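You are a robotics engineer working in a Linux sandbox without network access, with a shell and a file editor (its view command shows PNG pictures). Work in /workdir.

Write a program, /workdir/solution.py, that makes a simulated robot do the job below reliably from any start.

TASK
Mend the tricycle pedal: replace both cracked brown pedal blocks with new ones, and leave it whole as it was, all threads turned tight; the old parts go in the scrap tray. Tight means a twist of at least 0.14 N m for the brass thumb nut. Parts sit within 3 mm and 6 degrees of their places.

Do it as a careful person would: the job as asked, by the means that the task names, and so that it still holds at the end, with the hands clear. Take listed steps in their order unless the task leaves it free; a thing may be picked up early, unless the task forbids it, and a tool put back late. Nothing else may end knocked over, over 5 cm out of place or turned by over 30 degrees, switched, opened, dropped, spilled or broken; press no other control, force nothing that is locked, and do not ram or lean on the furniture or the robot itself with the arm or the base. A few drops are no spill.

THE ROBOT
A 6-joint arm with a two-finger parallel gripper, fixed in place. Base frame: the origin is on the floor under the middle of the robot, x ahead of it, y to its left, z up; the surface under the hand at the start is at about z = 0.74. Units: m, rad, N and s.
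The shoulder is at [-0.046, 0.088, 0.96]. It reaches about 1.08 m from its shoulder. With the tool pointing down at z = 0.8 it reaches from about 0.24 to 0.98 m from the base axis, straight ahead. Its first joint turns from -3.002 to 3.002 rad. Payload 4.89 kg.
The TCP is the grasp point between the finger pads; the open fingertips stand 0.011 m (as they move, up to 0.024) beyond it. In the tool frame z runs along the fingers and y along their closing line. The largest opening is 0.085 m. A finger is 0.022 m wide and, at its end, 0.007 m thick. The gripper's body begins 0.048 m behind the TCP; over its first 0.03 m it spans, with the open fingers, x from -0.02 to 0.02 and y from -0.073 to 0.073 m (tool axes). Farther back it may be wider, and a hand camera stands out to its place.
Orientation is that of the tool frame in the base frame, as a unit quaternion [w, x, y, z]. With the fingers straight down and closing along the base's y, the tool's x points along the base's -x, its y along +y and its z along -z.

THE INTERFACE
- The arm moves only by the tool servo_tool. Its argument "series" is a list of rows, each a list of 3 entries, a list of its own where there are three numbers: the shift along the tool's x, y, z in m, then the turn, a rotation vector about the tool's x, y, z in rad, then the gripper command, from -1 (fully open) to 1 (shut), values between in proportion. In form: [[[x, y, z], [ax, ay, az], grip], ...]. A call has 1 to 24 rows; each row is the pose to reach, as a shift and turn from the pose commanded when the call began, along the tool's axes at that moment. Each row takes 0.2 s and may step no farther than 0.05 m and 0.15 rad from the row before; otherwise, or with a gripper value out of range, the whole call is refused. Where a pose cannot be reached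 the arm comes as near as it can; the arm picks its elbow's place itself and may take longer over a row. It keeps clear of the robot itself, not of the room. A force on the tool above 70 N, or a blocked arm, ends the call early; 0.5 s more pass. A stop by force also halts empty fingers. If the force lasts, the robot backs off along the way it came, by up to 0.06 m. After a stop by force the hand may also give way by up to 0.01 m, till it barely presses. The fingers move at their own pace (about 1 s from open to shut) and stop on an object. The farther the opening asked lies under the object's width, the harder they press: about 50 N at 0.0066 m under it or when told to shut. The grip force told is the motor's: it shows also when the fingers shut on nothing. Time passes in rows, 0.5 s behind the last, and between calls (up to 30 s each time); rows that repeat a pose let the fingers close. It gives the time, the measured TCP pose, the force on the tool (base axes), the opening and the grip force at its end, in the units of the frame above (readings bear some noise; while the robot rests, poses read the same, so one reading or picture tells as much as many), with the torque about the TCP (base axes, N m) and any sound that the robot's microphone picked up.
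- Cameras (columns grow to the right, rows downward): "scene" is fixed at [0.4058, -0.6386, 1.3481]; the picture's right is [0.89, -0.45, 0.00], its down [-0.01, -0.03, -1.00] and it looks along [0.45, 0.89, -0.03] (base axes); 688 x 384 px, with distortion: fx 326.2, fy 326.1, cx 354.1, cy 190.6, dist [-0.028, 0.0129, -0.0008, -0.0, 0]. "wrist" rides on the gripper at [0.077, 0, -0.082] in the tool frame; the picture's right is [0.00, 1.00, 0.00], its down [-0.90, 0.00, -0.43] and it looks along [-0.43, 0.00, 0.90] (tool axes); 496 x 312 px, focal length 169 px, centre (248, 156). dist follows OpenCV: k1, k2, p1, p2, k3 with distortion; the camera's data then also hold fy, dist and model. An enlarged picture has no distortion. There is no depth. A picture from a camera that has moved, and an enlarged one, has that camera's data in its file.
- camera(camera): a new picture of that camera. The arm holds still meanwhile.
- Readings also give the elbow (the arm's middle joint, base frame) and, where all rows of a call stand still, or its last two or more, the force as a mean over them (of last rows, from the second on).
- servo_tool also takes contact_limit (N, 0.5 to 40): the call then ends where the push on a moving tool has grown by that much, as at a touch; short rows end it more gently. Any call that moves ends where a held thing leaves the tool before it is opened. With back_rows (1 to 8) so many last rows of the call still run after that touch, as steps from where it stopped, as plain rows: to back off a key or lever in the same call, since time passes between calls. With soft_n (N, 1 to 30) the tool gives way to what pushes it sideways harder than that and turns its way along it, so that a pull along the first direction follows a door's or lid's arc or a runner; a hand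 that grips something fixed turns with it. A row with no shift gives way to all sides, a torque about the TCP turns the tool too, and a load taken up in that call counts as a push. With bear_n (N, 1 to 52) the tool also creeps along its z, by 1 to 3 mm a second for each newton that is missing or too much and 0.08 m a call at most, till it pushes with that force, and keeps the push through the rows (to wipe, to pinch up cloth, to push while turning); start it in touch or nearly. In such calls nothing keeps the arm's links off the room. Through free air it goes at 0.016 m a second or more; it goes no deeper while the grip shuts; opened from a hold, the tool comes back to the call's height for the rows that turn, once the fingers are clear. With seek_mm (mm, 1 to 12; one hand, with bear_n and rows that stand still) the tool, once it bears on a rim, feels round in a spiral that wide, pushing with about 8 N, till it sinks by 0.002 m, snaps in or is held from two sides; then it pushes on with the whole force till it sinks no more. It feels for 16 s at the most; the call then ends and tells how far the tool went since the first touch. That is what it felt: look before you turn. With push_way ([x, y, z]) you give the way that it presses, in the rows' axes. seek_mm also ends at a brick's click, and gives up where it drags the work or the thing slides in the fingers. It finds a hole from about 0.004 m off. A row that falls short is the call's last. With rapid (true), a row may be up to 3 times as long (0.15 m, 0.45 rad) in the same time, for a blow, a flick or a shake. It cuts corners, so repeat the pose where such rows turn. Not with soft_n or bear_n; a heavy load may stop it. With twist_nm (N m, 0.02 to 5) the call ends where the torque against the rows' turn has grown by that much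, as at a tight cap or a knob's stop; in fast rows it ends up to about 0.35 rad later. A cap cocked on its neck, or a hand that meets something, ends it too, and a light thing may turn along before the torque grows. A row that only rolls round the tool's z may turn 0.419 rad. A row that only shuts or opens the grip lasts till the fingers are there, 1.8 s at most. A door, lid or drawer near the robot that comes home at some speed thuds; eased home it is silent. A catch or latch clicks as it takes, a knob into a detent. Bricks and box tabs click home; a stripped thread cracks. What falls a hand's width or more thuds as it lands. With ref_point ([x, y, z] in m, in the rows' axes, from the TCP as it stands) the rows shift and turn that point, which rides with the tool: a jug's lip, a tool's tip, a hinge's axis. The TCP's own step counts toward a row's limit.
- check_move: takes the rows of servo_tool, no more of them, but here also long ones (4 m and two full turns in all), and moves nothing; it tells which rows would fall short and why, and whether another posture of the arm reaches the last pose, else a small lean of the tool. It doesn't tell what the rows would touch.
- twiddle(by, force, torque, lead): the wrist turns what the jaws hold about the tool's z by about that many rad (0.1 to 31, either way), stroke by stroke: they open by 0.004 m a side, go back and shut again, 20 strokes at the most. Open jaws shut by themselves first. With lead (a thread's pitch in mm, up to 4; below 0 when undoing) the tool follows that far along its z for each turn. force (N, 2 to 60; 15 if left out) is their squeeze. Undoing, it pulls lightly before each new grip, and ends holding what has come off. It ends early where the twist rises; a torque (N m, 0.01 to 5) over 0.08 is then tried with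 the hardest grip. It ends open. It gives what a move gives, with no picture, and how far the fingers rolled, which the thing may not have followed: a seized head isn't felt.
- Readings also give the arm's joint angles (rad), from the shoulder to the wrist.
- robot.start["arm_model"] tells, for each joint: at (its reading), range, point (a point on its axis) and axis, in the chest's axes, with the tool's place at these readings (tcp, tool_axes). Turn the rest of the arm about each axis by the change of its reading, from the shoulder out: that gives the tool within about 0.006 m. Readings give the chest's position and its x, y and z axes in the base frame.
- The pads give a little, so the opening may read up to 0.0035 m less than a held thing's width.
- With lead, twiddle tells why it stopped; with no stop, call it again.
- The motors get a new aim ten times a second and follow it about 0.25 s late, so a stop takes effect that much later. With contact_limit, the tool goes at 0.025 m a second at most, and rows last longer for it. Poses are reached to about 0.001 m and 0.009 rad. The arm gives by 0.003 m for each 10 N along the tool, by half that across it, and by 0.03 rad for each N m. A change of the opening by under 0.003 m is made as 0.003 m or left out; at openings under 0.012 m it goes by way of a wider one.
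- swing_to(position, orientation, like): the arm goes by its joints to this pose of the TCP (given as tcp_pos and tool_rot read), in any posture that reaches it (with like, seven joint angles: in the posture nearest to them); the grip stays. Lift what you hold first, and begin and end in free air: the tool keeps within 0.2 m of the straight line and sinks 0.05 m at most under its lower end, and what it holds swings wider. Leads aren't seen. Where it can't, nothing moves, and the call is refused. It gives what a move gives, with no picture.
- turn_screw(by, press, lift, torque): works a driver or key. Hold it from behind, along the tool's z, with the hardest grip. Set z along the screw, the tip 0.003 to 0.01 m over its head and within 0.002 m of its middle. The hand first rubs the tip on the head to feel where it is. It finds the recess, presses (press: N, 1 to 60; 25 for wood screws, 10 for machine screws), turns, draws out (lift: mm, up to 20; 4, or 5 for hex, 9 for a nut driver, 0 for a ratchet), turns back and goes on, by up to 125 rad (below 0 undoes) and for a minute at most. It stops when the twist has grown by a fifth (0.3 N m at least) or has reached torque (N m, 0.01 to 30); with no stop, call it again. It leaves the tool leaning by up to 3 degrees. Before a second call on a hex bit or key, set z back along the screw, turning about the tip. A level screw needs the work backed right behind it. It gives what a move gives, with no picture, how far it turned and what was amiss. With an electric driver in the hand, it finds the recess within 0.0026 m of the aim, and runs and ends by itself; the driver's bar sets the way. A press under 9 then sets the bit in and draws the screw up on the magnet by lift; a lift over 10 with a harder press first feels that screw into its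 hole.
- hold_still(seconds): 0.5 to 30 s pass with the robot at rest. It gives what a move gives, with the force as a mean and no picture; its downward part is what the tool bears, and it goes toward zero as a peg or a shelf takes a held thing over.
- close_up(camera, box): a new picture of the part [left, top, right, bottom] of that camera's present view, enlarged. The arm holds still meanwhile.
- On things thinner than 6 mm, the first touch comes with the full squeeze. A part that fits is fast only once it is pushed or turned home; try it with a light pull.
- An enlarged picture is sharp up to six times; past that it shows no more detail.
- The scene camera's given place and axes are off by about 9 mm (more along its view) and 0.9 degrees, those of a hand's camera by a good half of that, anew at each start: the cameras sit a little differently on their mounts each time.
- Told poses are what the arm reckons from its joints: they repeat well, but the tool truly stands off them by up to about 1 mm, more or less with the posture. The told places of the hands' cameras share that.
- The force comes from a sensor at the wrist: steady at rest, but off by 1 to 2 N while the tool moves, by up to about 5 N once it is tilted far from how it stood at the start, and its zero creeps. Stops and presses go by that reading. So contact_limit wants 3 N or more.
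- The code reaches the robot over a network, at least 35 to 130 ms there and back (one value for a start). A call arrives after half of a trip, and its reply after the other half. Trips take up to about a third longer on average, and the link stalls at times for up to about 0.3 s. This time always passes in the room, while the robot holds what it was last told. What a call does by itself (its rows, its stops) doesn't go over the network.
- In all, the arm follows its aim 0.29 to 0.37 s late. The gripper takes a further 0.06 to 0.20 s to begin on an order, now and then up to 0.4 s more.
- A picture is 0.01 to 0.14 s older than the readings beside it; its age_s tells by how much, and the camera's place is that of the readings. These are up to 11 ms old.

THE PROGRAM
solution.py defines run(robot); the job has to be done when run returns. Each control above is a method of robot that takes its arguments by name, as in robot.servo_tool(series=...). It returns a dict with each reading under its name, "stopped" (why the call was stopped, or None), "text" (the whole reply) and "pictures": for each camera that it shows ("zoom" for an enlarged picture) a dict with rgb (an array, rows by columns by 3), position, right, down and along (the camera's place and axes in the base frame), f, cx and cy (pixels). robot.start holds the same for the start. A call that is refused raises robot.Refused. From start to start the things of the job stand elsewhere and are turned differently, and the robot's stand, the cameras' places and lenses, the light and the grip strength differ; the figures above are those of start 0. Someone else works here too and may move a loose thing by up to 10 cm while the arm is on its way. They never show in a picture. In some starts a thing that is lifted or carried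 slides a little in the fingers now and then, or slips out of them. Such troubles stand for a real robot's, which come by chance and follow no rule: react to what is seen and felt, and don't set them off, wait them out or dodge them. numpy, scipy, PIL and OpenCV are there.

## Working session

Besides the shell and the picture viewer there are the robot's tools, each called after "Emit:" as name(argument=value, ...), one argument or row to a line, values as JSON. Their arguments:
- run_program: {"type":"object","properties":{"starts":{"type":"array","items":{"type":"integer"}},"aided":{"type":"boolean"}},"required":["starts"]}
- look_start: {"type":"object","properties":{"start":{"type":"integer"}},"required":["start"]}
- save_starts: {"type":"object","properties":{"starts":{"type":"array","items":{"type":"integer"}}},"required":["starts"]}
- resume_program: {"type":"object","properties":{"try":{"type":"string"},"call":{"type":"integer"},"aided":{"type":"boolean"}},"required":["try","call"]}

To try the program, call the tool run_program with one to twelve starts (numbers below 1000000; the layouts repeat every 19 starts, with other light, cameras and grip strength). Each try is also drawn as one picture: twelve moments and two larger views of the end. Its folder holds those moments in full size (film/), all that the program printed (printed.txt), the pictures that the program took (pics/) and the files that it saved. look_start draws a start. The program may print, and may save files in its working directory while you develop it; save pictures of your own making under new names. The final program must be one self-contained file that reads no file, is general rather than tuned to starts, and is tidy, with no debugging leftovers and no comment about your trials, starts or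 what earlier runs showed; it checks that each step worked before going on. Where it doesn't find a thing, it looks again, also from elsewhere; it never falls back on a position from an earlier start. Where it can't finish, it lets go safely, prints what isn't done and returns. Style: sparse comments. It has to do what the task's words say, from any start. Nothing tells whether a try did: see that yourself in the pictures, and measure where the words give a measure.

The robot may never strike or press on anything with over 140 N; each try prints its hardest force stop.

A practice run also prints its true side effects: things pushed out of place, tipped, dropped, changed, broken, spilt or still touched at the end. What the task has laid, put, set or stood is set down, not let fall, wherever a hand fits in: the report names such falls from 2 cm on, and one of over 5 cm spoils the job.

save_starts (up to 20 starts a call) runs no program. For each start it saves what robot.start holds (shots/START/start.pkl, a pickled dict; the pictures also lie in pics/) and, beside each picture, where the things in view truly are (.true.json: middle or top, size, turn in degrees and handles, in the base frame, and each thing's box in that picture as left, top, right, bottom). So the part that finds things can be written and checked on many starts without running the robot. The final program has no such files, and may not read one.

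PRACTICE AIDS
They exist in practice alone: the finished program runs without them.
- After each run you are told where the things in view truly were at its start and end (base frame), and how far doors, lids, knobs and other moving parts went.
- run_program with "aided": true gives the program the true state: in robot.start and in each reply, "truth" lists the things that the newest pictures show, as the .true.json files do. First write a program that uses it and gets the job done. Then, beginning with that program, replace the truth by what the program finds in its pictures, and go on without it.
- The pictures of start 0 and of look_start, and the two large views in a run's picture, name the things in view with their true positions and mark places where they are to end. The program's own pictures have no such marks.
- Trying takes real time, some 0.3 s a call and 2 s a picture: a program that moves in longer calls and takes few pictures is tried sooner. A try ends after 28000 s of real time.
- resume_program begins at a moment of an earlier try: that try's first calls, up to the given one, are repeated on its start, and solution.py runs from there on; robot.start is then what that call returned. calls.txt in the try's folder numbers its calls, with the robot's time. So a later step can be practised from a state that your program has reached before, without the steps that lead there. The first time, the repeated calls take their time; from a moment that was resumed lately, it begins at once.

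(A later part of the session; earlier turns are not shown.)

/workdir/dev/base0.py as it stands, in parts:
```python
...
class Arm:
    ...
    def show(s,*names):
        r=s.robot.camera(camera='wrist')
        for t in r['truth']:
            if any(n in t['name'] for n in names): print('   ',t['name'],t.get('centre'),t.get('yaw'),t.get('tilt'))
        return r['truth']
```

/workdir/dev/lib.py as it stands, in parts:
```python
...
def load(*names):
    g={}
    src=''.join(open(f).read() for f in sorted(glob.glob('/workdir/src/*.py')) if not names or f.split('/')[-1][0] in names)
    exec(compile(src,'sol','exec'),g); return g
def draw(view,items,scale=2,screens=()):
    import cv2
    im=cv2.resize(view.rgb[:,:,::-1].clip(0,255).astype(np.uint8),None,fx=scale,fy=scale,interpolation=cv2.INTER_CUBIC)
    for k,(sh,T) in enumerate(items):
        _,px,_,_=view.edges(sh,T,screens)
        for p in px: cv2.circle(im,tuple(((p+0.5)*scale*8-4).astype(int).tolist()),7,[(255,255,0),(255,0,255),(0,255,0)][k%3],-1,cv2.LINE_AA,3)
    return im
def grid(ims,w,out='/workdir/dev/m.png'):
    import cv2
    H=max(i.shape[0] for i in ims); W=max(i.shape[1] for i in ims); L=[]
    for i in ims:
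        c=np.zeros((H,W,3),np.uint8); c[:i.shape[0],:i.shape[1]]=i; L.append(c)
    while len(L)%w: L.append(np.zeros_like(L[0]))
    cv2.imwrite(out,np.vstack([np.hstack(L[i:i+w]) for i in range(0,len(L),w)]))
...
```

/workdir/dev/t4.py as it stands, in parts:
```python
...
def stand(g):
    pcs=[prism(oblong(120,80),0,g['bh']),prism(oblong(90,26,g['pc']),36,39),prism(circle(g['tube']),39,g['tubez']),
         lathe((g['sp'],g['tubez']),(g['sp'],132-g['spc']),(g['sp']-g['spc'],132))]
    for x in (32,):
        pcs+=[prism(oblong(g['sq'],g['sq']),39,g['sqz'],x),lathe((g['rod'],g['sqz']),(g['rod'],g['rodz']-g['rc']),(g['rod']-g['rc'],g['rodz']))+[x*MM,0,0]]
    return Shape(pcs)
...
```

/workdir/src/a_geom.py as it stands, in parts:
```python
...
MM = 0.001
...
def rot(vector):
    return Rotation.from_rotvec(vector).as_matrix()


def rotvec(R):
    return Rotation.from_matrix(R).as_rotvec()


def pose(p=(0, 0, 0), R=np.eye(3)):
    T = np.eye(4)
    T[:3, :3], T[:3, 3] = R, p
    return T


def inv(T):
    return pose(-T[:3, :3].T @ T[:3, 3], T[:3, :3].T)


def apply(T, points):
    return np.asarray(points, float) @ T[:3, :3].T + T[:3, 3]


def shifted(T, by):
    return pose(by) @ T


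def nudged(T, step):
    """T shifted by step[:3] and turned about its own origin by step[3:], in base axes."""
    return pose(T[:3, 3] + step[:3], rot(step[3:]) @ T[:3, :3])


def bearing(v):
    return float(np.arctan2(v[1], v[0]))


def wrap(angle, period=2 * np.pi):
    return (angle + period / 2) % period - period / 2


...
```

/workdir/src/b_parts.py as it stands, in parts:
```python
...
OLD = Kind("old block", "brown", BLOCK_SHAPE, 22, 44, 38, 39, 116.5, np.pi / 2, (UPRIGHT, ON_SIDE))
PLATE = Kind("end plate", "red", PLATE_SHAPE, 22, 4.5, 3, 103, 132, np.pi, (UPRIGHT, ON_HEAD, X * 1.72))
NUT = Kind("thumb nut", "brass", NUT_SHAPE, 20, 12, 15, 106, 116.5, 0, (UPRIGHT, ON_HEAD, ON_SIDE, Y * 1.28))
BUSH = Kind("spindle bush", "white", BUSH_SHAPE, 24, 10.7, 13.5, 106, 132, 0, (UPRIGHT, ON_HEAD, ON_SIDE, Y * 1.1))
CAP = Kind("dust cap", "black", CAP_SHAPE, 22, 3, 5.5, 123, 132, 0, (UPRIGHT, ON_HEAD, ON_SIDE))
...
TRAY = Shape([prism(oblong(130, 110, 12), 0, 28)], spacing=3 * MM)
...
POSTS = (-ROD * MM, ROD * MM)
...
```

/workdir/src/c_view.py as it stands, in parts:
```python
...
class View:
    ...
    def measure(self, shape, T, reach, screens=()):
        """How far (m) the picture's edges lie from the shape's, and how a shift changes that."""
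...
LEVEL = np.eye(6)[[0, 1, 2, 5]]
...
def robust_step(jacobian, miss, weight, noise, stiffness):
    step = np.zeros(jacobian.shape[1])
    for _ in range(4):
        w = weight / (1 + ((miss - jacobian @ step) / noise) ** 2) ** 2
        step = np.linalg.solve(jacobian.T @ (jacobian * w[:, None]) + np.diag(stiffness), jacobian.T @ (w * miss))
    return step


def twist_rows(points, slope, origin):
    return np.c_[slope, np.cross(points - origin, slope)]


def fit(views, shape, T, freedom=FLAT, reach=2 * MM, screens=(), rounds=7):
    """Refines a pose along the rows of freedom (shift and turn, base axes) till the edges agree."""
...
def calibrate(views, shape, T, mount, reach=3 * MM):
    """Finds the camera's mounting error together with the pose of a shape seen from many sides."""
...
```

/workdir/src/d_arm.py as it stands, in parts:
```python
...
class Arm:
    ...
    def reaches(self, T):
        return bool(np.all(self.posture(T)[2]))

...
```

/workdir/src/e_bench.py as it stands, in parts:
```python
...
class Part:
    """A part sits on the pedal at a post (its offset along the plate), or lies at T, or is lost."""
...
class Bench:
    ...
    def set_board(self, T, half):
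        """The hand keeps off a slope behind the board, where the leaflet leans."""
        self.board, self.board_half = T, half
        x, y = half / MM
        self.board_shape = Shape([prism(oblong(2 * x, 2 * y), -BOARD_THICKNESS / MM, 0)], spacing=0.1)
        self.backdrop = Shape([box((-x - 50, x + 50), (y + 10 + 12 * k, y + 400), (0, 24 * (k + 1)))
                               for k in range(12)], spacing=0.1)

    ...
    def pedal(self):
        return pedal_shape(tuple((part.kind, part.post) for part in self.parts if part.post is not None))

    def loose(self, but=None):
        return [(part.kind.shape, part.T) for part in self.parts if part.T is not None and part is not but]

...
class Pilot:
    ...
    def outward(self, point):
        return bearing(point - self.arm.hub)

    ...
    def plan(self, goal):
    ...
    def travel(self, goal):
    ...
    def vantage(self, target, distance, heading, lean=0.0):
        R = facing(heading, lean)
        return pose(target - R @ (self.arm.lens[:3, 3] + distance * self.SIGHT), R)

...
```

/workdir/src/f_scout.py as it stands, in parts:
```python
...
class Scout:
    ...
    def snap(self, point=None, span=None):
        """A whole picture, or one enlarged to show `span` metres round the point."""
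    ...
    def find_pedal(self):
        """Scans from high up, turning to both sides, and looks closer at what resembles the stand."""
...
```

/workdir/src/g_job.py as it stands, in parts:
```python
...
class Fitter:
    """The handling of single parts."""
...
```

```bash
        spots = self.bench.free_spots(self.room(part) + 0.012, near, part)
        return [spot for spot in spots
                if self.arm.reaches(pose(spot + Z * 0.19, facing(self.pilot.outward(spot))))]

    def berths(self, part, hold, width, R, spots):
        """Yields ways to set a part down in attitude R, turned about the vertical: its pose, the tool's and the hover."""
        relief = self.bench.relief(4 * MM, part)
        now = bearing(self.arm.T[:3, 1])
        offset = now - bearing(R @ hold[1, :3])
        for spot, turn in itertools.product(spots, sorted(np.arange(-7, 9) * np.pi / 8, key=abs)):
            T = part.kind.shape.resting(rot(Z * (offset + turn)) @ R, spot)
            tool = T @ inv(hold)
            short = spot[2] + MM - lowest_finger(tool)
            if short < 7 * MM:
                tool = shifted(tool, Z * max(short, 0))
                hover = self.pilot.hover(tool, relief, width + PLAY)
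                if hover is not None:
                    yield T, tool, hover

    def set_down(self, part, T, tool, hover):
        """Lowers the held part from over its place till it bears, and lets go."""
        arm = self.arm
        arm.follow(line(arm.T, shifted(tool, Z * (arm.T[2, 3] - tool[2, 3]))))
        if not arm.feel(shifted(tool, Z * 5 * MM), 4 * MM):
            arm.feel(shifted(tool, -Z * 7 * MM), 1 * MM)
        if arm.T[2, 3] > tool[2, 3] + 12 * MM:
            arm.slide(shifted(arm.T, Z * 0.02))
            return False
        self.let_go(arm.width + PLAY - 2 * MM)
        part.T = T
        arm.slide(hover)
        return True

    def let_go(self, opening):
        self.arm.spread(opening)
        self.arm.rest()
        self.pilot.held = None

    def over(self, tool):
        return shifted(tool, Z * (self.pilot.CRUISE + self.pilot.CLEARANCE))

    def park(self, part, R=None, suits=lambda T: True):
        if R is None:
            R = rot(Z * bearing((self.arm.T @ self.pilot.grip)[:3, 0]))
        for _ in range(10):
            berths = self.berths(part, self.pilot.grip, self.arm.width, R, self.parking(part))
            berth = next((b for b in berths if suits(b[0]) and self.pilot.plan(self.over(b[1]))), None)
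            if berth is None:
                break
            spot = np.r_[apply(berth[0], part.kind.shape.middle)[:2], self.bench.level]
            self.pilot.travel(self.over(berth[1]))
            self.watch_load()
            if self.scout.is_bare(spot, self.room(part)) and self.set_down(part, *berth):
                return
            self.bench.taken_spots.append(spot)
        raise Stuck(f"no room to set the {part.kind.name} down")

    def watch_load(self):
        self.scout.sight_load()

    def scrap(self, part):
        """Sets the held part down in the tray, in the attitude that it has."""
        bench, R = self.bench, (self.arm.T @ self.pilot.grip)[:3, :3]
        for _ in range(5):
            grid = [(x, y, TRAY_FLOOR) for x in np.linspace(-0.03, 0.03, 5) for y in np.linspace(-0.026, 0.026, 5)]
            others = [apply(T, shape.middle) for shape, T in bench.loose()]
            spots = sorted(apply(bench.tray, grid), key=lambda spot: 0.1 * apart(spot, bench.stand[:3, 3])
                           + 2 * abs(apply(inv(bench.tray), spot)[1]) / 3 - min([0.06] + [apart(spot, o) for o in others]))
            relief = bench.relief(5 * MM, part)
            berth = next((b for b in self.berths(part, self.pilot.grip, self.arm.width, R, spots)
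                          if relief.gaps(b[0][None], part.kind.shape.points)[0] > -MM), None)
            if berth is None:
                break
            self.pilot.travel(self.over(berth[1]))
            self.watch_load()
            before = bench.tray
            if not self.scout.see_tray([before]):
                self.scout.find_tray()
            elif apart(before[:3, 3], bench.tray[:3, 3]) < 4 * MM and self.set_down(part, *berth):
                return
        raise Setback("no room in the scrap tray")

    # on the pedal

    def work_heading(self):
        """Along the pedal's length, so that the fingers close across it."""
        stand = self.bench.stand
        base = self.arm.posture(pose(stand[:3, 3] + Z * 0.15, facing(0)))[0][0]
        return base + wrap(bearing(stand[:3, 0]) - base, np.pi)

    def go_over_post(self, tool_at, height):
        """Hovers over a tool pose that depends on the pedal's, and makes sure that the pedal is still there."""
        for _ in range(3):
            tool = tool_at()
            self.pilot.travel(shifted(tool, Z * height))
            if self.scout.pedal_in_place():
                return tool
        tool = tool_at()
        self.pilot.travel(shifted(tool, Z * height))
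        return tool

    def take_off(self, part):
        arm, kind, post = self.arm, part.kind, part.post
        arm.spread(kind.width + PLAY - 2 * MM)
        tool = self.go_over_post(lambda: from_above(kind, self.bench.seat(kind, post), self.work_heading()),
                                 PEDAL_TOP + 0.02 - kind.seat - kind.hold)
        seat = self.bench.seat(kind, post)
        self.close_on(part, seat, tool, kind.width)
        if kind is NUT:
            self.unscrew(tool)
        foot = (arm.T @ self.pilot.grip)[2, 3]
        clear = shifted(arm.T, Z * (self.bench.level + kind.post + 4 * MM - foot))
        if arm.feel(clear, (1 if kind is CAP else 4) * MM, 20 if kind is CAP else 7):
            raise Setback(f"the {kind.name} won't come off")
        part.post = None

    def regrip(self, tool, roll):
        """Opens a little, rolls the wrist round and grips the nut again."""
        arm = self.arm
        arm.spread(NUT.width + 6 * MM)
        arm.twist(roll - arm.roll)
        arm.settle(arm.rolled(tool, roll))
        arm.squeeze(NUT.width)

    def unscrew(self, tool):
        arm, rise = self.arm, STROKE / np.pi * PITCH
        for stroke in range(14):
            self.regrip(shifted(tool, Z * min(stroke, 7) * rise), STROKE)
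            arm.twist(-2 * STROKE, -1.2 * rise)
            start, pull = arm.T, arm.force[2]
            arm.servo([np.r_[-Z * 2 * MM, 0, 0, 0]])
            if arm.force[2] > pull - 2.5 and arm.T[2, 3] > start[2, 3] + MM:
                return
            arm.servo([np.r_[Z * 2 * MM, 0, 0, 0]])
        raise Setback("the thumb nut won't come off")

    def lower_onto(self, kind, post, aim, depth):
        """Lowers the held part over its post till its foot is `depth` over its seat, feeling round for the hole."""
        arm = self.arm
        arm.feel(shifted(aim, Z * (kind.post - kind.seat + 3 * MM)), 4 * MM)
        rings = [np.zeros((1, 2)), circle(0.7, 6), circle(1.4, 10), circle(2.1, 14)]
        for offset in np.vstack(rings) * MM:
            goal = shifted(aim, (*offset, 0))
            arm.settle(shifted(goal, Z * (arm.T[2, 3] - goal[2, 3])))
            arm.feel(shifted(goal, Z * (depth - 3 * MM)), (2 if kind is NEW else 1) * MM)
            if arm.T[2, 3] < goal[2, 3] + depth:
                return
            arm.slide(shifted(arm.T, Z * 2.5 * MM))
        raise Setback(f"the {kind.name} won't go on")

    def put_on(self, part, post):
        arm, kind = self.arm, part.kind

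        def aim():
            seat, heading = self.bench.seat(kind, post), self.work_heading()
            tools = [T @ inv(self.pilot.grip) for T in turned(seat, np.arange(0, 6.28, kind.period or np.pi / 36))]
            return min(tools, key=lambda tool: abs(wrap(bearing(-tool[:3, 0]) - heading)))

        tool = self.go_over_post(aim, PEDAL_TOP + 0.018 - kind.seat)
        self.watch_load()
        self.lower_onto(kind, post, tool, {NUT: 8 * MM, CAP: 6 * MM}.get(kind, 1.5 * MM))
        if kind is NUT:
            self.screw_on()
        if kind is CAP:
            arm.feel(shifted(tool, -Z * 8 * MM), 0.7 * MM, 14)
            arm.slide(shifted(arm.T, Z * 3 * MM))
        self.let_go(kind.width + (6 * MM if kind is NUT else PLAY - 4 * MM))
        part.post = post
        arm.slide(shifted(arm.T, Z * (self.bench.level + PEDAL_TOP + 0.018 + TIP - arm.T[2, 3])))

    def twist_felt(self):
        readings = []
        for _ in range(5):
            self.arm.rest()
            readings.append(self.arm.torque[2])
        return float(np.median(readings))

    def screw_on(self):
        arm, sink = self.arm, STROKE / np.pi * PITCH
        tool = arm.T
        for stroke in range(14):
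            if stroke:
                self.regrip(shifted(tool, -Z * min(stroke * sink, 5 * MM)), -STROKE)
            start = arm.roll
            arm.twist(STROKE - start, sink * (STROKE - start) / (2 * STROKE), twist_nm=0.08)
            if arm.stopped and self.tighten():
                return
        raise Setback("the thumb nut won't go tight")

    def tighten(self):
        """Turns on in small steps with the hardest grip; True once the twist is well over the least asked."""
        arm = self.arm
        tool = arm.T
        arm.spread(NUT.width + 6 * MM)
        arm.twist(-1.0 - arm.roll)
        arm.settle(arm.rolled(tool, -1.0))
        idle = self.twist_felt()
        arm.squeeze(NUT.width, 10 * MM)
        for _ in range(20):
            twist = self.twist_felt() - idle
            if twist > TIGHT:
                return True
            arm.twist(float(np.clip(TIGHT + 0.03 - twist, 0.04, 0.15)))
        return False

    # whole steps

    def recover(self, setback):
        """Frees the hand after a setback."""
        arm, part = self.arm, self.pilot.held
        if part is not None and isinstance(setback, Slipped):
            part.last_seen, self.pilot.held = arm.T[:3, 3], None
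        elif part is not None and part.post is None:
            self.park(part)
        self.let_go(max(arm.width, 0.024) + 8 * MM)
        arm.slide(backed_off(arm.T, 0.03))

    def persist(self, step, *arguments):
        for _ in range(8):
            try:
                return step(*arguments)
            except Setback as setback:
                print(f"trying again: {setback}")
                self.recover(setback)
        raise Stuck("too many setbacks")

    def get_bearings(self):
        self.scout.find_pedal()
        self.scout.calibrate()
        self.scout.survey()
        for part in self.bench.parts:
            if part.kind is NEW and part.T is None:
                self.scout.search(part)

    def lay_aside(self, part):
        if part.post is not None:
            self.take_off(part)
            self.park(part)
        elif part.T is None:
            self.scout.search(part)

    def discard(self, part):
        if part.post is not None:
            self.take_off(part)
            return self.scrap(part)
        for _ in range(4):
            if part.T is None:
                self.scout.search(part)
            if self.bench.in_tray(apply(part.T, part.kind.shape.middle), 8 * MM):
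                return
            grip = next(self.grips(part), None)
            if grip and self.pick(part, *grip):
                return self.scrap(part)
        raise Setback("no good hold on the old block")

    def refit(self, part, post):
        self.fetch(part)
        self.put_on(part, post)


def run(robot):
    fitter = Fitter(robot)
    cap, bush, plate = Part(CAP, 0.0), Part(BUSH, 0.0), Part(PLATE, 0.0)
    nuts, old = [Part(NUT, post) for post in POSTS], [Part(OLD, post) for post in POSTS]
    new = [Part(NEW) for _ in POSTS]
    fitter.bench.parts = [*old, *new, plate, *nuts, bush, cap]
    steps = [("find the pedal, the tray and the new blocks", fitter.get_bearings)]
    steps += [(f"take the {part.kind.name} off", fitter.lay_aside, part) for part in (cap, bush, *nuts, plate)]
    steps += [("put an old block in the scrap tray", fitter.discard, part) for part in old]
    steps += [(f"fit the {part.kind.name}", fitter.refit, part, post)
              for part, post in [*zip(new, POSTS), (plate, 0.0), *zip(nuts, POSTS), (bush, 0.0), (cap, 0.0)]]
    try:
        while steps:
            fitter.persist(*steps[0][1:])
            steps.pop(0)
        print("The pedal is mended.")
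    except Stuck as trouble:
        print(f"Stopped: {trouble}. Not done: {'; '.join(step[0] for step in steps)}.")
E
cat > dev/wrap.py <<'E'


# ======== DEV WRAPPER ========
import pickle, time, traceback
np.set_printoptions(precision=4, suppress=True, linewidth=170)
LOG = []; STATE = dict(truth={}, t=0.0, n=0, call=0)
class Proxy:
    def __init__(s, robot):
        s._r = robot; s.start = robot.start; s.Refused = robot.Refused
    def __getattr__(s, name):
        def call(**kw):
            r = getattr(s._r, name)(**kw)
            STATE['call'] += 1
            STATE['t'] = r.get('time_s', STATE['t'])
            if 'pictures' in r and r['pictures']: STATE['things'] = r.get('truth'); STATE['pic'] = list(r['pictures'].values())[0]
            if r.get('stopped') or r.get('heard'):
                say('  .', name, 'stopped:', str(r.get('stopped'))[:110], 'heard:', r.get('heard'), np.array(r['tcp_pos']), np.array(r['wrist_force']), r['grip_width'])
            return r
        return call
def say(*a): print(f"[{STATE['call']:4d} {STATE['t']:6.1f}]", *a)
NAMES = {'new block': 'new white', 'old block': 'cracked', 'end plate': 'red end', 'thumb nut': 'thumb nut', 'spindle bush': 'bush', 'dust cap': 'dust cap'}
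def vs_truth(kind, T):
    if T is None: return None
    mid = apply(T, kind.shape.middle)
    L = [t for t in STATE.get('things') or [] if NAMES[kind.name] in t['name'] and 'centre' in t]
    txt = f"at {mid.round(4)} tilt {np.degrees(angle_between(T[:3,2],Z)):.1f}"
    if not L: return txt
    t = min(L, key=lambda t: np.linalg.norm(mid - t['centre']))
    return txt + f" err {((mid - t['centre']) / MM).round(1)} true tilt {t['tilt']}"
def trace(cls, name, after=None, before=None):
    f = getattr(cls, name)
    def g(self, *a, **k):
        if before: before(self, *a)
        r = f(self, *a, **k)
        if after: after(self, r, *a)
        return r
    setattr(cls, name, g)
def keep(self, view, *a):
    p = STATE['pic']
    ok, png = cv2.imencode('.png', np.asarray(p['rgb'])[:, :, ::-1])
    LOG.append(dict(call=STATE['call'], who=[f.name for f in traceback.extract_stack()[-7:-2] if f.name != 'g'], pic={k: v for k, v in p.items() if k != 'rgb'}, png=png, T=self.arm.T, width=self.arm.width, mount=self.mount, wood=self.wood,
        truth=STATE.get('things'), stand=self.bench.stand, tray=self.bench.tray, board=(self.bench.board, self.bench.board_half),
        parts=[(q.kind.name, q.post, q.T) for q in self.bench.parts], held=None if self.pilot.held is None else self.bench.parts.index(self.pilot.held), grip=self.pilot.grip))
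trace(Scout, 'snap', keep)
def stand_txt(b):
    L = [t for t in STATE.get('things') or [] if 'stand' in t['name']]
    return f"{b.stand[:3,3]} yaw {np.degrees(bearing(b.stand[:3,0])):.2f} " + (f"true {L[0]['centre']} {L[0]['yaw']}" if L else '')
trace(Scout, 'find_pedal', lambda s, r: say('pedal', stand_txt(s.bench), 'wood', s.wood))
trace(Scout, 'calibrate', lambda s, r: say('calib', stand_txt(s.bench), 'mount', (s.mount[:3, 3] / MM).round(1), np.degrees(rotvec(s.mount[:3, :3])).round(2)))
trace(Scout, 'remeasure_pedal', lambda s, r: say('REMEASURED', stand_txt(s.bench)))
trace(Scout, 'survey', lambda s, r: say('board', s.bench.board[:3, 3], s.bench.board_half, 'tray', s.bench.tray[:3, 3], np.degrees(bearing(s.bench.tray[:3, 0])).round(1)))
trace(Scout, 'identify', lambda s, r, part, point: say('identify', part.kind.name, point.round(3), r, vs_truth(part.kind, part.T), np.round(STATE.get('shows', 0), 2)))
trace(Scout, 'shows', lambda s, r, *a: STATE.update(shows=r))
trace(Scout, 'refine', lambda s, r, part: say('refine', part.kind.name, r, vs_truth(part.kind, part.T), round(STATE['shows'], 2)))
trace(Scout, 'is_bare', lambda s, r, *a: r or say('not bare', a[0]))
def load_txt(s, r):
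    d = r[0] @ inv(s.pilot.grip); k = s.pilot.held.kind; m = apply(s.pilot.grip, k.shape.middle)
    say('load', k.name, 'shift', ((apply(d, m) - m) / MM).round(1), 'turn', np.degrees(rotvec(d[:3, :3])[1]).round(1), 'sup', round(r[1], 2), '| assumed', vs_truth(k, s.arm.T @ s.pilot.grip))
trace(Scout, 'sight_load', load_txt)
for n in ('lay_aside', 'discard', 'refit', 'restage'):
    trace(Fitter, n, before=lambda s, part, *a, n=n: say('==', n, part.kind.name))
trace(Fitter, 'twist_felt', lambda s, r: STATE.setdefault('tw', []).append(round(r, 3)))
trace(Fitter, 'tighten', lambda s, r: say('tighten', r, STATE.pop('tw', None), s.arm.T[2, 3]))
trace(Fitter, 'lower_onto', lambda s, r, kind, post, aim, d: say('lowered', kind.name, ((s.arm.T - aim)[:3, 3] / MM).round(1), s.arm.force))
_run = run
def run(robot):
    t0 = time.process_time()
    try:
        _run(Proxy(robot))
    except Exception:
        print(traceback.format_exc()[-900:])
    say('cpu', round(time.process_time() - t0), 'pictures', len(LOG))
    pickle.dump(LOG, open('log.pkl', 'wb'))
E
cat > dev/build.sh <<'E'
#!/bin/bash
cd /workdir; cat src/*.py > solution.py
[ "$1" = final ] || cat dev/wrap.py $1 >> solution.py
python -m pyflakes solution.py 2>/dev/null; python -c "import ast;ast.parse(open('solution.py').read())"; wc -l solution.py
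E
chmod +x dev/build.sh; dev/build.sh; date
```

```text
1622 solution.py
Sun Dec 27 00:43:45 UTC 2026
```

Emit:
run_program(
  starts=[1],
  aided=true,
)

```text
start 1: the program ran to its end; ended at 446 s after 281 calls; force stops 0; side effects: pedal plate is still touched; picture: runs/016_start1/film.png
truly, at the start (base frame, m): new white pedal block middle [0.578, -0.638, 0.781], turned -136.0 degrees; new white pedal block middle [0.625, -0.531, 0.781], turned -97.0 degrees; red end plate middle [0.45, -0.615, 0.858], turned -180.0 degrees; brass thumb nut middle [0.482, -0.615, 0.865], turned -180.0 degrees; brass thumb nut middle [0.418, -0.615, 0.865], turned -180.0 degrees; black dust cap middle [0.45, -0.615, 0.88], turned 180.0 degrees; cracked brown pedal block middle [0.482, -0.615, 0.82], turned 180.0 degrees; cracked brown pedal block middle [0.418, -0.615, 0.82], turned 180.0 degrees; scrap tray top [0.245, -0.69, 0.753], turned 180.0 degrees; yellow duster middle [-0.124, -0.668, 0.76], its own corners [[-0.093, -0.725, 0.741], [-0.17, -0.764, 0.741], [-0.098, -0.672, 0.787], [-0.05, -0.61, 0.741]], 21% lying open; scrap tray middle [0.245, -0.69, 0.763], turned 180.0 degrees
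truly, at the end (base frame, m): new white pedal block middle [0.578, -0.638, 0.781], turned -136.0 degrees; new white pedal block middle [0.625, -0.531, 0.781], turned -96.0 degrees; red end plate middle [0.66, -0.617, 0.825], turned 180.0 degrees; nylon spindle bush middle [0.343, -0.603, 0.757], turned -180.0 degrees; brass thumb nut middle [0.389, -0.708, 0.759], turned -118.0 degrees; black dust cap middle [0.449, -0.708, 0.757], turned 180.0 degrees; cracked brown pedal block middle [0.418, -0.615, 0.82], turned -180.0 degrees; scrap tray top [0.245, -0.69, 0.753], turned -180.0 degrees; pedal stand middle [0.45, -0.615, 0.815], turned -180.0 degrees; pedal board middle [0.45, -0.68, 0.749], turned -180.0 degrees; pedal leaflet middle [0.45, -0.94, 0.873], turned 180.0 degrees; teal painting t-shirt middle [1.037, -0.651, 0.771], its own corners (two of the hem, then the upper outer ends) [[1.024, -0.617, 0.747], [1.02, -0.644, 0.741], [0.952, -0.709, 0.741], [1.139, -0.623, 0.741]], the middle of its top edge [1.055, -0.695, 0.742], 21% lying open; scrap tray middle [0.245, -0.69, 0.763], turned -180.0 degrees
new block [ 0.668 -0.533  0.761] True at [ 0.625  -0.5313  0.7822] tilt 0.0 err [-0.  -0.3  1.2] true tilt 0 0.64
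[  49   96.3] identify new block [ 0.592 -0.652  0.761] True at [ 0.5778 -0.6382  0.7822] tilt 0.0 err [-0.2 -0.2  1.2] true tilt 0 0.7
[  49   96.3] == lay_aside dust cap
[  59  114.6]   . servo_tool stopped: None heard: pop [ 0.4504 -0.615   0.9125] [ 0.6 -0.3 -0.3] 0.0219
[  62  117.5] load dust cap shift [-1.4  0.   1.4] turn -5.1 sup 0.89 | assumed at [ 0.4475 -0.7079  0.8283] tilt 0.1 err [-0.5  0.1  1.3] true tilt 0
[  67  125.9]   . servo_tool stopped: stopped in row 9: the force on the tool changed by as much as was asked; the commanded pose now lies on the ro heard: None [ 0.4499 -0.7079  0.7769] [ 0.1 -0.2  0.8] 0.0219
[  70  129.5] == lay_aside spindle bush
[  83  145.8] load spindle bush shift [-3.2  0.   3.7] turn 2.0 sup 0.63 | assumed at [ 0.3438 -0.6028  0.8278] tilt 0.0 err [-0.2  0.2  0.8] true tilt 0
[  88  154.1]   . servo_tool stopped: stopped in row 8: the force on the tool changed by as much as was asked; the commanded pose now lies on the ro heard: None [ 0.3427 -0.6024  0.785 ] [0.5 0.1 0.2] 0.0227
[  91  157.7] == lay_aside thumb nut
[ 173  279.6] load thumb nut shift [-3.   0.   5.7] turn 3.7 sup 0.75 | assumed at [ 0.5084 -0.7078  0.8297] tilt 0.3 err [0.4 0.2 1.7] true tilt 0
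[ 178  288.0]   . servo_tool stopped: stopped in row 9: the force on the tool changed by as much as was asked; the commanded pose now lies on the ro heard: None [ 0.5092 -0.7082  0.7865] [ 0.8 -0.8  0.7] 0.02
[ 181  291.5] == lay_aside thumb nut
[ 259  413.4] load thumb nut shift [-3.3  0.   5. ] turn 3.7 sup 0.71 | assumed at [ 0.3889 -0.708   0.8309] tilt 0.2 err [-0.1 -0.   1.9] true tilt 0
[ 264  422.0]   . servo_tool stopped: stopped in row 10: the force on the tool changed by as much as was asked; the commanded pose now lies on the r heard: None [ 0.3888 -0.7078  0.786 ] [ 0.8 -0.3  0.3] 0.02
[ 267  425.3] == lay_aside end plate
[ 280  445.3] load end plate shift [-2.3 -0.   2.7] turn -0.5 sup 0.7 | assumed at [ 0.659  -0.6174  0.8267] tilt 0.1 err [-1.  -0.4  1.7] true tilt 0
[ 281  445.3] not bare [ 0.6591 -0.6179  0.7502]
Stopped: no room to set the end plate down. Not done: take the end plate off; put an old block in the scrap tray; put an old block in the scrap tray; fit the new block; fit the new block; fit the end plate; fit the thumb nut; fit the thumb nut; fit the spindle bush; fit the dust cap.
[ 281  445.3] cpu 17 pictures 34
```

```bash
cd /workdir; head -12 runs/016_start1/printed.txt; cat >> dev/lib.py <<'E'
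def readlog(run,G):
    import cv2
    f=glob.glob(f'/workdir/runs/{run}*/log.pkl')[0]
    L=pickle.load(open(f,'rb'))
    kinds={G[k].name:G[k] for k in ('NEW','OLD','PLATE','NUT','BUSH','CAP')}
    for l in L:
        l['pic']['rgb']=cv2.imdecode(l['png'],1)[:,:,::-1].copy()
        b=G['Bench'](); b.stand=l['stand']; b.tray=l['tray']
        if l['board'][0] is not None: b.set_board(*l['board'])
        for n,post,T in l['parts']:
            p=G['Part'](kinds[n],post); p.T=T; b.parts.append(p)
        l['bench']=b
    return L
def view_of(l,G,mount=None):
    return G['View'](l['pic'],l['mount'] if mount is None else mount,[(G['hand_shape'](round(l['width'],3)),l['T'])])
def scout_of(l,G):
    class O: pass
    s=G['Scout'].__new__(G['Scout']); s.bench=l['bench']; s.wood=l['wood']; s.mount=l['mount']
    s.arm=O(); s.arm.T=l['T']; s.arm.width=l['width']; s.pilot=O(); s.pilot.grip=l['grip']; s.pilot.held=None if l['held'] is None else l['bench'].parts[l['held']]
    return s
def label(im,t):
    import cv2
    cv2.putText(im,t,(3,14),0,0.45,(0,255,255),1); return im
E
cat > dev/show.py <<'E'
# show.py run cols scale sel...   (sel: index, a:b, or function name)
from lib import *
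G=load(); globals().update(G)
L=readlog(sys.argv[1],G); idx=[]
for s in sys.argv[4:]:
    if s.lstrip('-').isdigit(): idx.append(int(s)%len(L))
    elif s[0]=='c' and s[1].isdigit():
        a,b=map(int,s[1:].split(':')); idx+=[i for i,l in enumerate(L) if a<=l['call']<=b]
    elif ':' in s: idx+=list(range(len(L)))[slice(*[int(x) if x else None for x in s.split(':')])]
    else: idx+=[i for i,l in enumerate(L) if l['who'][-1]==s]
ims=[]
for i in idx:
    l=L[i]; v=view_of(l,G); b=l['bench']
    items=[] if b.stand is None else [(b.pedal(),b.stand)]+b.loose()+([(TRAY,b.tray)] if b.tray is not None else [])+scout_of(l,G).load()
    ims.append(label(draw(v,items,float(sys.argv[3])),f"{i} c{l['call']} {l['who'][-1]}"))
grid(ims,int(sys.argv[2]))
E
cd dev; python show.py 016 4 1 0:14 sight_load -1
```

```text
[   7   13.0] pedal [ 0.4505 -0.6144  0.749 ] yaw 0.26 true [0.45, -0.615, 0.815] 180.0 wood [0.1997 0.3524]
[  28   56.7] calib [ 0.4499 -0.6149  0.7502] yaw -0.02 true [0.45, -0.615, 0.815] 180.0 mount [-0.8  0.9 10.4] [ 0.57 -0.    0.15]
[  35   71.2] board [ 0.4496 -0.6791  0.7502] [0.2995 0.1513] tray [ 0.2416 -0.6926  0.7502] 179.9
[  42   83.3] identify new block [ 0.668 -0.533  0.761] True at [ 0.625  -0.5313  0.7822] tilt 0.0 err [-0.  -0.3  1.2] true tilt 0 0.64
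[  49   96.3] identify new block [ 0.592 -0.652  0.761] True at [ 0.5778 -0.6382  0.7822] tilt 0.0 err [-0.2 -0.2  1.2] true tilt 0 0.7
[  49   96.3] == lay_aside dust cap
[  59  114.6]   . servo_tool stopped: None heard: pop [ 0.4504 -0.615   0.9125] [ 0.6 -0.3 -0.3] 0.0219
[  62  117.5] load dust cap shift [-1.4  0.   1.4] turn -5.1 sup 0.89 | assumed at [ 0.4475 -0.7079  0.8283] tilt 0.1 err [-0.5  0.1  1.3] true tilt 0
[  67  125.9]   . servo_tool stopped: stopped in row 9: the force on the tool changed by as much as was asked; the commanded pose now lies on the ro heard: None [ 0.4499 -0.7079  0.7769] [ 0.1 -0.2  0.8] 0.0219
[  70  129.5] == lay_aside spindle bush
[  83  145.8] load spindle bush shift [-3.2  0.   3.7] turn 2.0 sup 0.63 | assumed at [ 0.3438 -0.6028  0.8278] tilt 0.0 err [-0.2  0.2  0.8] true tilt 0
[  88  154.1]   . servo_tool stopped: stopped in row 8: the force on the tool changed by as much as was asked; the commanded pose now lies on the ro heard: None [ 0.3427 -0.6024  0.785 ] [0.5 0.1 0.2] 0.0227
```

View /workdir/dev/m.png

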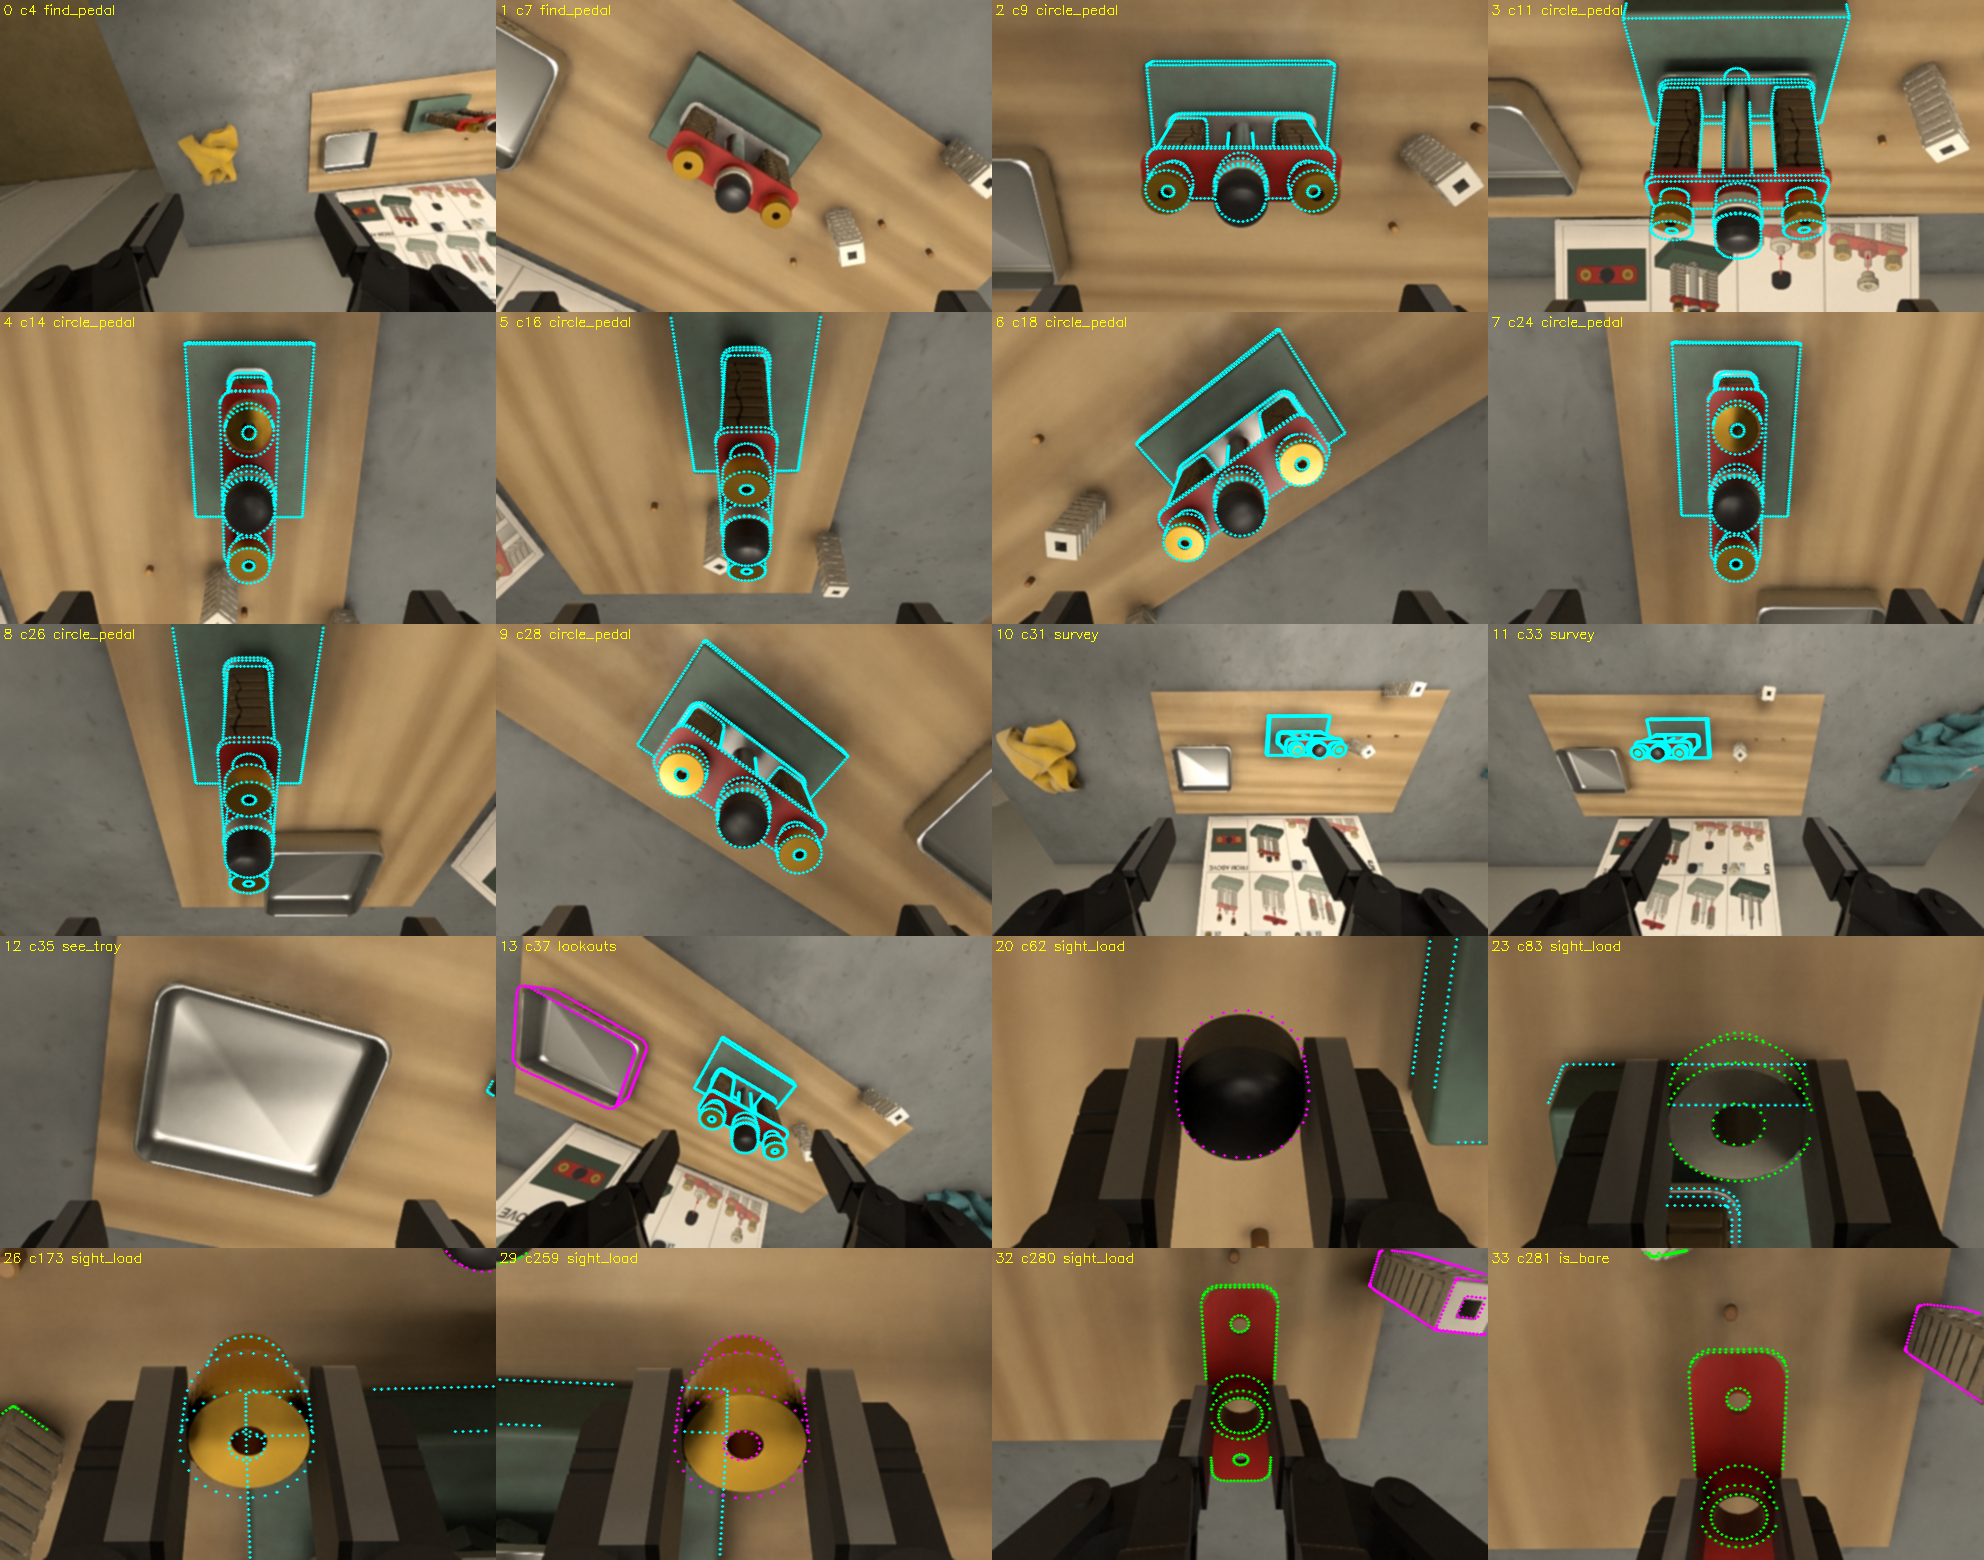

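```bash
cd /workdir/dev; cat > t8.py <<'E'
from lib import *
G=load(); globals().update(G)
def calib(views,shape,T,mount,free=(1,0,0,0),reach=2*MM):
    st=np.r_[[0.01]*3,1e-5,[0.01]*3,[1e-5]*3,[1e-6 if f else 1e9 for f in free]]
    f0=[v.f for v in views]; k=0; size=np.zeros(3); base=shape.points.copy()
    for span in np.geomspace(reach,0.5*MM,14):
        J,M,W=[],[],[]
        for v,f in zip(views,f0):
            v.eye=v.told@mount; v.f=f*(1+k)
            p,miss,sl,w=v.measure(shape,T,span)
            lp=apply(inv(v.eye),p); ls=sl@v.eye[:3,:3]
            op=apply(inv(T),p); os_=sl@T[:3,:3]
            J.append(np.c_[twist_rows(p,sl,T[:3,3])@LEVEL.T,-twist_rows(lp,ls,0),(lp[:,:2]*ls[:,:2]).sum(1),op*os_]); M.append(miss); W.append(w)
        J,M,W=np.vstack(J),np.concatenate(M),np.concatenate(W)
        s=robust_step(J,M,W,0.7*span,st)
        T,mount,k=nudged(T,s[:4]@LEVEL),mount@pose(s[4:7],rot(s[7:10])),k+s[10]
        size+=s[11:]; shape.points=base*(1+size)
    shape.points=base
    return T,mount,k,size,np.sqrt((W*np.minimum(M**2,(0.6*MM)**2)).sum()/W.sum())
L=readlog(sys.argv[1],G)
C=[l for l in L if l['who'][-1]=='circle_pedal'][:8]; last=L[12]
for free in [(0,0,0,0),(1,0,0,0),(0,0,0,1),(1,0,0,1)]:
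    V=[view_of(l,G) for l in C]
    T,M,k,size,r=calib(V,last['bench'].pedal(),last['stand'],last['mount'],free)
    print(free,T[:3,3],(M[:3,3]*1000).round(1),np.degrees(rotvec(M[:3,:3])).round(2),'k',round(k,4),size,'rms',round(r*1000,3))
    for l in L:
        if l['who'][-1]=='sight_load':
            v=view_of(l,G,M); v.f*=1+k; (sh,P),=scout_of(l,G).load(); P=shifted(P,Z*(T[2,3]-last['stand'][2,3]))
            x,y,z=l['T'][:3,:3].T; F=fit([v],sh,P,np.array([[*x,0,0,0],[*z,0,0,0]]),3*MM,rounds=10)
            print('   ',((F-P)[:3,3]@l['T'][:3,:3]*1000).round(1),end='')
    print()
E
python t8.py 016
```

```text
(0, 0, 0, 0) [ 0.4499 -0.6149  0.7502] [-0.7  0.9 10.4] [ 0.58 -0.01  0.16] k 0.0 [ 0. -0. -0.] rms 0.384
    [-1.5 -0.   1.2]    [-3.7  0.   4.3]    [-2.3  0.   4.8]    [-3.3  0.   5. ]    [-2.2 -0.   2.6]
(1, 0, 0, 0) [ 0.4499 -0.6149  0.75  ] [-0.8  1.3  5.7] [0.69 0.02 0.14] k 0.0219 [ 0. -0. -0.] rms 0.381
    [-0.6 -0.  -1.2]    [-2.7 -0.   2. ]    [-1.4 -0.   2.5]    [-2.4  0.   2.7]    [-1.4 -0.   0.5]
(0, 0, 0, 1) [ 0.4499 -0.6149  0.753 ] [-0.7  0.1  9. ] [ 0.26 -0.04  0.23] k -0.0 [ 0.     -0.     -0.0278] rms 0.381
    [-0.5 -0.   2.3]    [-2.9  0.   5.8]    [-1.6 -0.   6.3]    [-2.7  0.   6.6]    [-1.2  0.   3.9]
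(1, 0, 0, 1) [ 0.4499 -0.6149  0.753 ] [-0.6 -0.2 10.5] [ 0.18 -0.06  0.25] k -0.007 [ 0.     -0.     -0.0283] rms 0.38
    [-0.7  0.   3.1]    [-3.  -0.   6.4]    [-1.9 -0.   7.1]    [-2.9 -0.   7.3]    [-1.2 -0.   4.5]
```

```bash
cd /workdir/dev; cat > e11.py <<'E'
def _run(robot):
    f = Fitter(robot); b = f.bench
    b.parts = [Part(OLD, p) for p in POSTS] + [Part(PLATE, 0.0)] + [Part(NUT, p) for p in POSTS] + [Part(BUSH, 0.0), Part(CAP, 0.0)]
    f.scout.find_pedal(); f.scout.calibrate()
    mid = apply(b.stand, Z * 0.1); out = f.pilot.outward(mid); br = out + wrap(bearing(b.stand[:3, 1]) - out, np.pi)
    for d, turn, lean, side in [(0.18,0,0,0),(0.34,0,0,0),(0.34,0,0.6,0),(0.18,0,0.9,0),(0.2,0,0,0.12),(0.2,0,0,-0.12),(0.18,1.57,0,0),(0.32,1.57,0,0),(0.18,1.57,0.8,0),(0.18,-1.57,0,0),(0.32,-1.57,0,0),(0.18,-1.57,0.8,0),(0.18,0.7,0.7,0),(0.18,-0.7,0.7,0)]:
        T = f.pilot.vantage(mid, d, br + turn, lean) @ pose(Y * side)
        if f.arm.reaches(T) and f.pilot.plan(T):
            f.pilot.travel(T); f.scout.snap(mid - Z * 0.02, 0.16)
    print([t for t in STATE['things'] if 'stand' in t['name'] or 'tray' in t['name']])
E
./build.sh dev/e11.py
```

```text
1632 solution.py
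```

Emit:
run_program(
  starts=[1,6],
  aided=true,
)

```text
start 1: the program ran to its end; ended at 117 s after 62 calls; force stops 0; side effects: none; picture: runs/017_start1/film.png
truly, at the start (base frame, m): new white pedal block middle [0.578, -0.638, 0.781], turned -136.0 degrees; new white pedal block middle [0.625, -0.531, 0.781], turned -97.0 degrees; red end plate middle [0.45, -0.615, 0.858], turned -180.0 degrees; brass thumb nut middle [0.482, -0.615, 0.865], turned -180.0 degrees; brass thumb nut middle [0.418, -0.615, 0.865], turned -180.0 degrees; black dust cap middle [0.45, -0.615, 0.88], turned 180.0 degrees; cracked brown pedal block middle [0.482, -0.615, 0.82], turned 180.0 degrees; cracked brown pedal block middle [0.418, -0.615, 0.82], turned 180.0 degrees; scrap tray top [0.245, -0.69, 0.753], turned 180.0 degrees; yellow duster middle [-0.124, -0.668, 0.76], its own corners [[-0.093, -0.725, 0.741], [-0.17, -0.764, 0.741], [-0.098, -0.672, 0.787], [-0.05, -0.61, 0.741]], 21% lying open; scrap tray middle [0.245, -0.69, 0.763], turned 180.0 degrees
truly, at the end (base frame, m): new white pedal block middle [0.578, -0.638, 0.781], turned -136.0 degrees; red end plate middle [0.45, -0.615, 0.858], turned -180.0 degrees; nylon spindle bush middle [0.45, -0.615, 0.863], turned 180.0 degrees; brass thumb nut middle [0.482, -0.615, 0.865], turned -180.0 degrees; brass thumb nut middle [0.418, -0.615, 0.865], turned -180.0 degrees; black dust cap middle [0.45, -0.615, 0.88], turned 180.0 degrees; cracked brown pedal block middle [0.482, -0.615, 0.82], turned 180.0 degrees; cracked brown pedal block middle [0.418, -0.615, 0.82], turned 180.0 degrees; scrap tray top [0.245, -0.69, 0.753], turned 180.0 degrees; pedal stand middle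 [0.45, -0.615, 0.815], turned 180.0 degrees; pedal board middle [0.45, -0.68, 0.749], turned 180.0 degrees; scrap tray middle [0.245, -0.69, 0.763], turned 180.0 degrees; pedal leaflet middle [0.45, -0.94, 0.873], turned 180.0 degrees
[   7   12.9] pedal [ 0.4506 -0.6144  0.749 ] yaw 0.25 true [0.45, -0.615, 0.815] 180.0 wood [0.1997 0.3524]
[  28   56.5] calib [ 0.4499 -0.6148  0.7502] yaw -0.06 true [0.45, -0.615, 0.815] 180.0 mount [-0.6  0.9 10.3] [ 0.59 -0.02  0.18]
[{'name': 'scrap tray', 'top': [0.245, -0.69, 0.753], 'size': [0.124, 0.104], 'yaw': 180.0}, {'name': 'pedal stand', 'centre': [0.45, -0.615, 0.815], 'size': [0.12, 0.08, 0.132], 'yaw': 180.0, 'tilt': 0, 'foot_top_z': [0.749, 0.881]}, {'name': 'scrap tray', 'centre': [0.245, -0.69, 0.763], 'size': [0.13, 0.11, 0.028], 'yaw': 180.0, 'tilt': 0, 'foot_top_z': [0.749, 0.777]}]
[  62  117.3] cpu 10 pictures 24

start 6: the program ran to its end; ended at 113 s after 61 calls; force stops 0; side effects: none; picture: runs/017_start6/film.png
truly, at the start (base frame, m): new white pedal block middle [0.634, 0.525, 0.781], turned 22.0 degrees; new white pedal block middle [0.646, 0.419, 0.781], turned -44.0 degrees; red end plate middle [0.615, 0.25, 0.858], turned -90.0 degrees; brass thumb nut middle [0.615, 0.282, 0.865], turned -90.0 degrees; brass thumb nut middle [0.615, 0.218, 0.865], turned -90.0 degrees; black dust cap middle [0.615, 0.25, 0.88], turned -90.0 degrees; cracked brown pedal block middle [0.615, 0.282, 0.82], turned -90.0 degrees; cracked brown pedal block middle [0.615, 0.218, 0.82], turned -90.0 degrees; scrap tray top [0.69, 0.045, 0.753], turned -90.0 degrees
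truly, at the end (base frame, m): new white pedal block middle [0.634, 0.525, 0.781], turned 22.0 degrees; new white pedal block middle [0.646, 0.419, 0.781], turned -44.0 degrees; red end plate middle [0.615, 0.25, 0.858], turned -90.0 degrees; nylon spindle bush middle [0.615, 0.25, 0.863], turned -90.0 degrees; brass thumb nut middle [0.615, 0.282, 0.865], turned -90.0 degrees; brass thumb nut middle [0.615, 0.218, 0.865], turned -90.0 degrees; black dust cap middle [0.615, 0.25, 0.88], turned -90.0 degrees; cracked brown pedal block middle [0.615, 0.282, 0.82], turned -90.0 degrees; cracked brown pedal block middle [0.615, 0.218, 0.82], turned -90.0 degrees; scrap tray top [0.69, 0.045, 0.753], turned -90.0 degrees; pedal stand middle [0.615, 0.25, 0.815], turned -90.0 degrees; pedal board middle [0.68, 0.25, 0.749], turned -90.0 degrees; scrap tray middle [0.69, 0.045, 0.763], turned -90.0 degrees; pedal leaflet middle [0.94, 0.25, 0.873], turned -90.0 degrees
[   6    8.5] pedal [0.6152 0.247  0.749 ] yaw 90.58 true [0.615, 0.25, 0.815] -90.0 wood [0.1562 0.2774]
[  27   51.6] calib [0.6145 0.2499 0.7497] yaw 90.02 true [0.615, 0.25, 0.815] -90.0 mount [1.9 5.8 3.1] [0.69 0.24 0.38]
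[{'name': 'scrap tray', 'top': [0.69, 0.045, 0.753], 'size': [0.124, 0.104], 'yaw': -90.0}, {'name': 'pedal stand', 'centre': [0.615, 0.25, 0.815], 'size': [0.12, 0.08, 0.132], 'yaw': -90.0, 'tilt': 0, 'foot_top_z': [0.749, 0.881]}, {'name': 'scrap tray', 'centre': [0.69, 0.045, 0.763], 'size': [0.13, 0.11, 0.028], 'yaw': -90.0, 'tilt': 0, 'foot_top_z': [0.749, 0.777]}]
[  61  113.3] cpu 9 pictures 24
```

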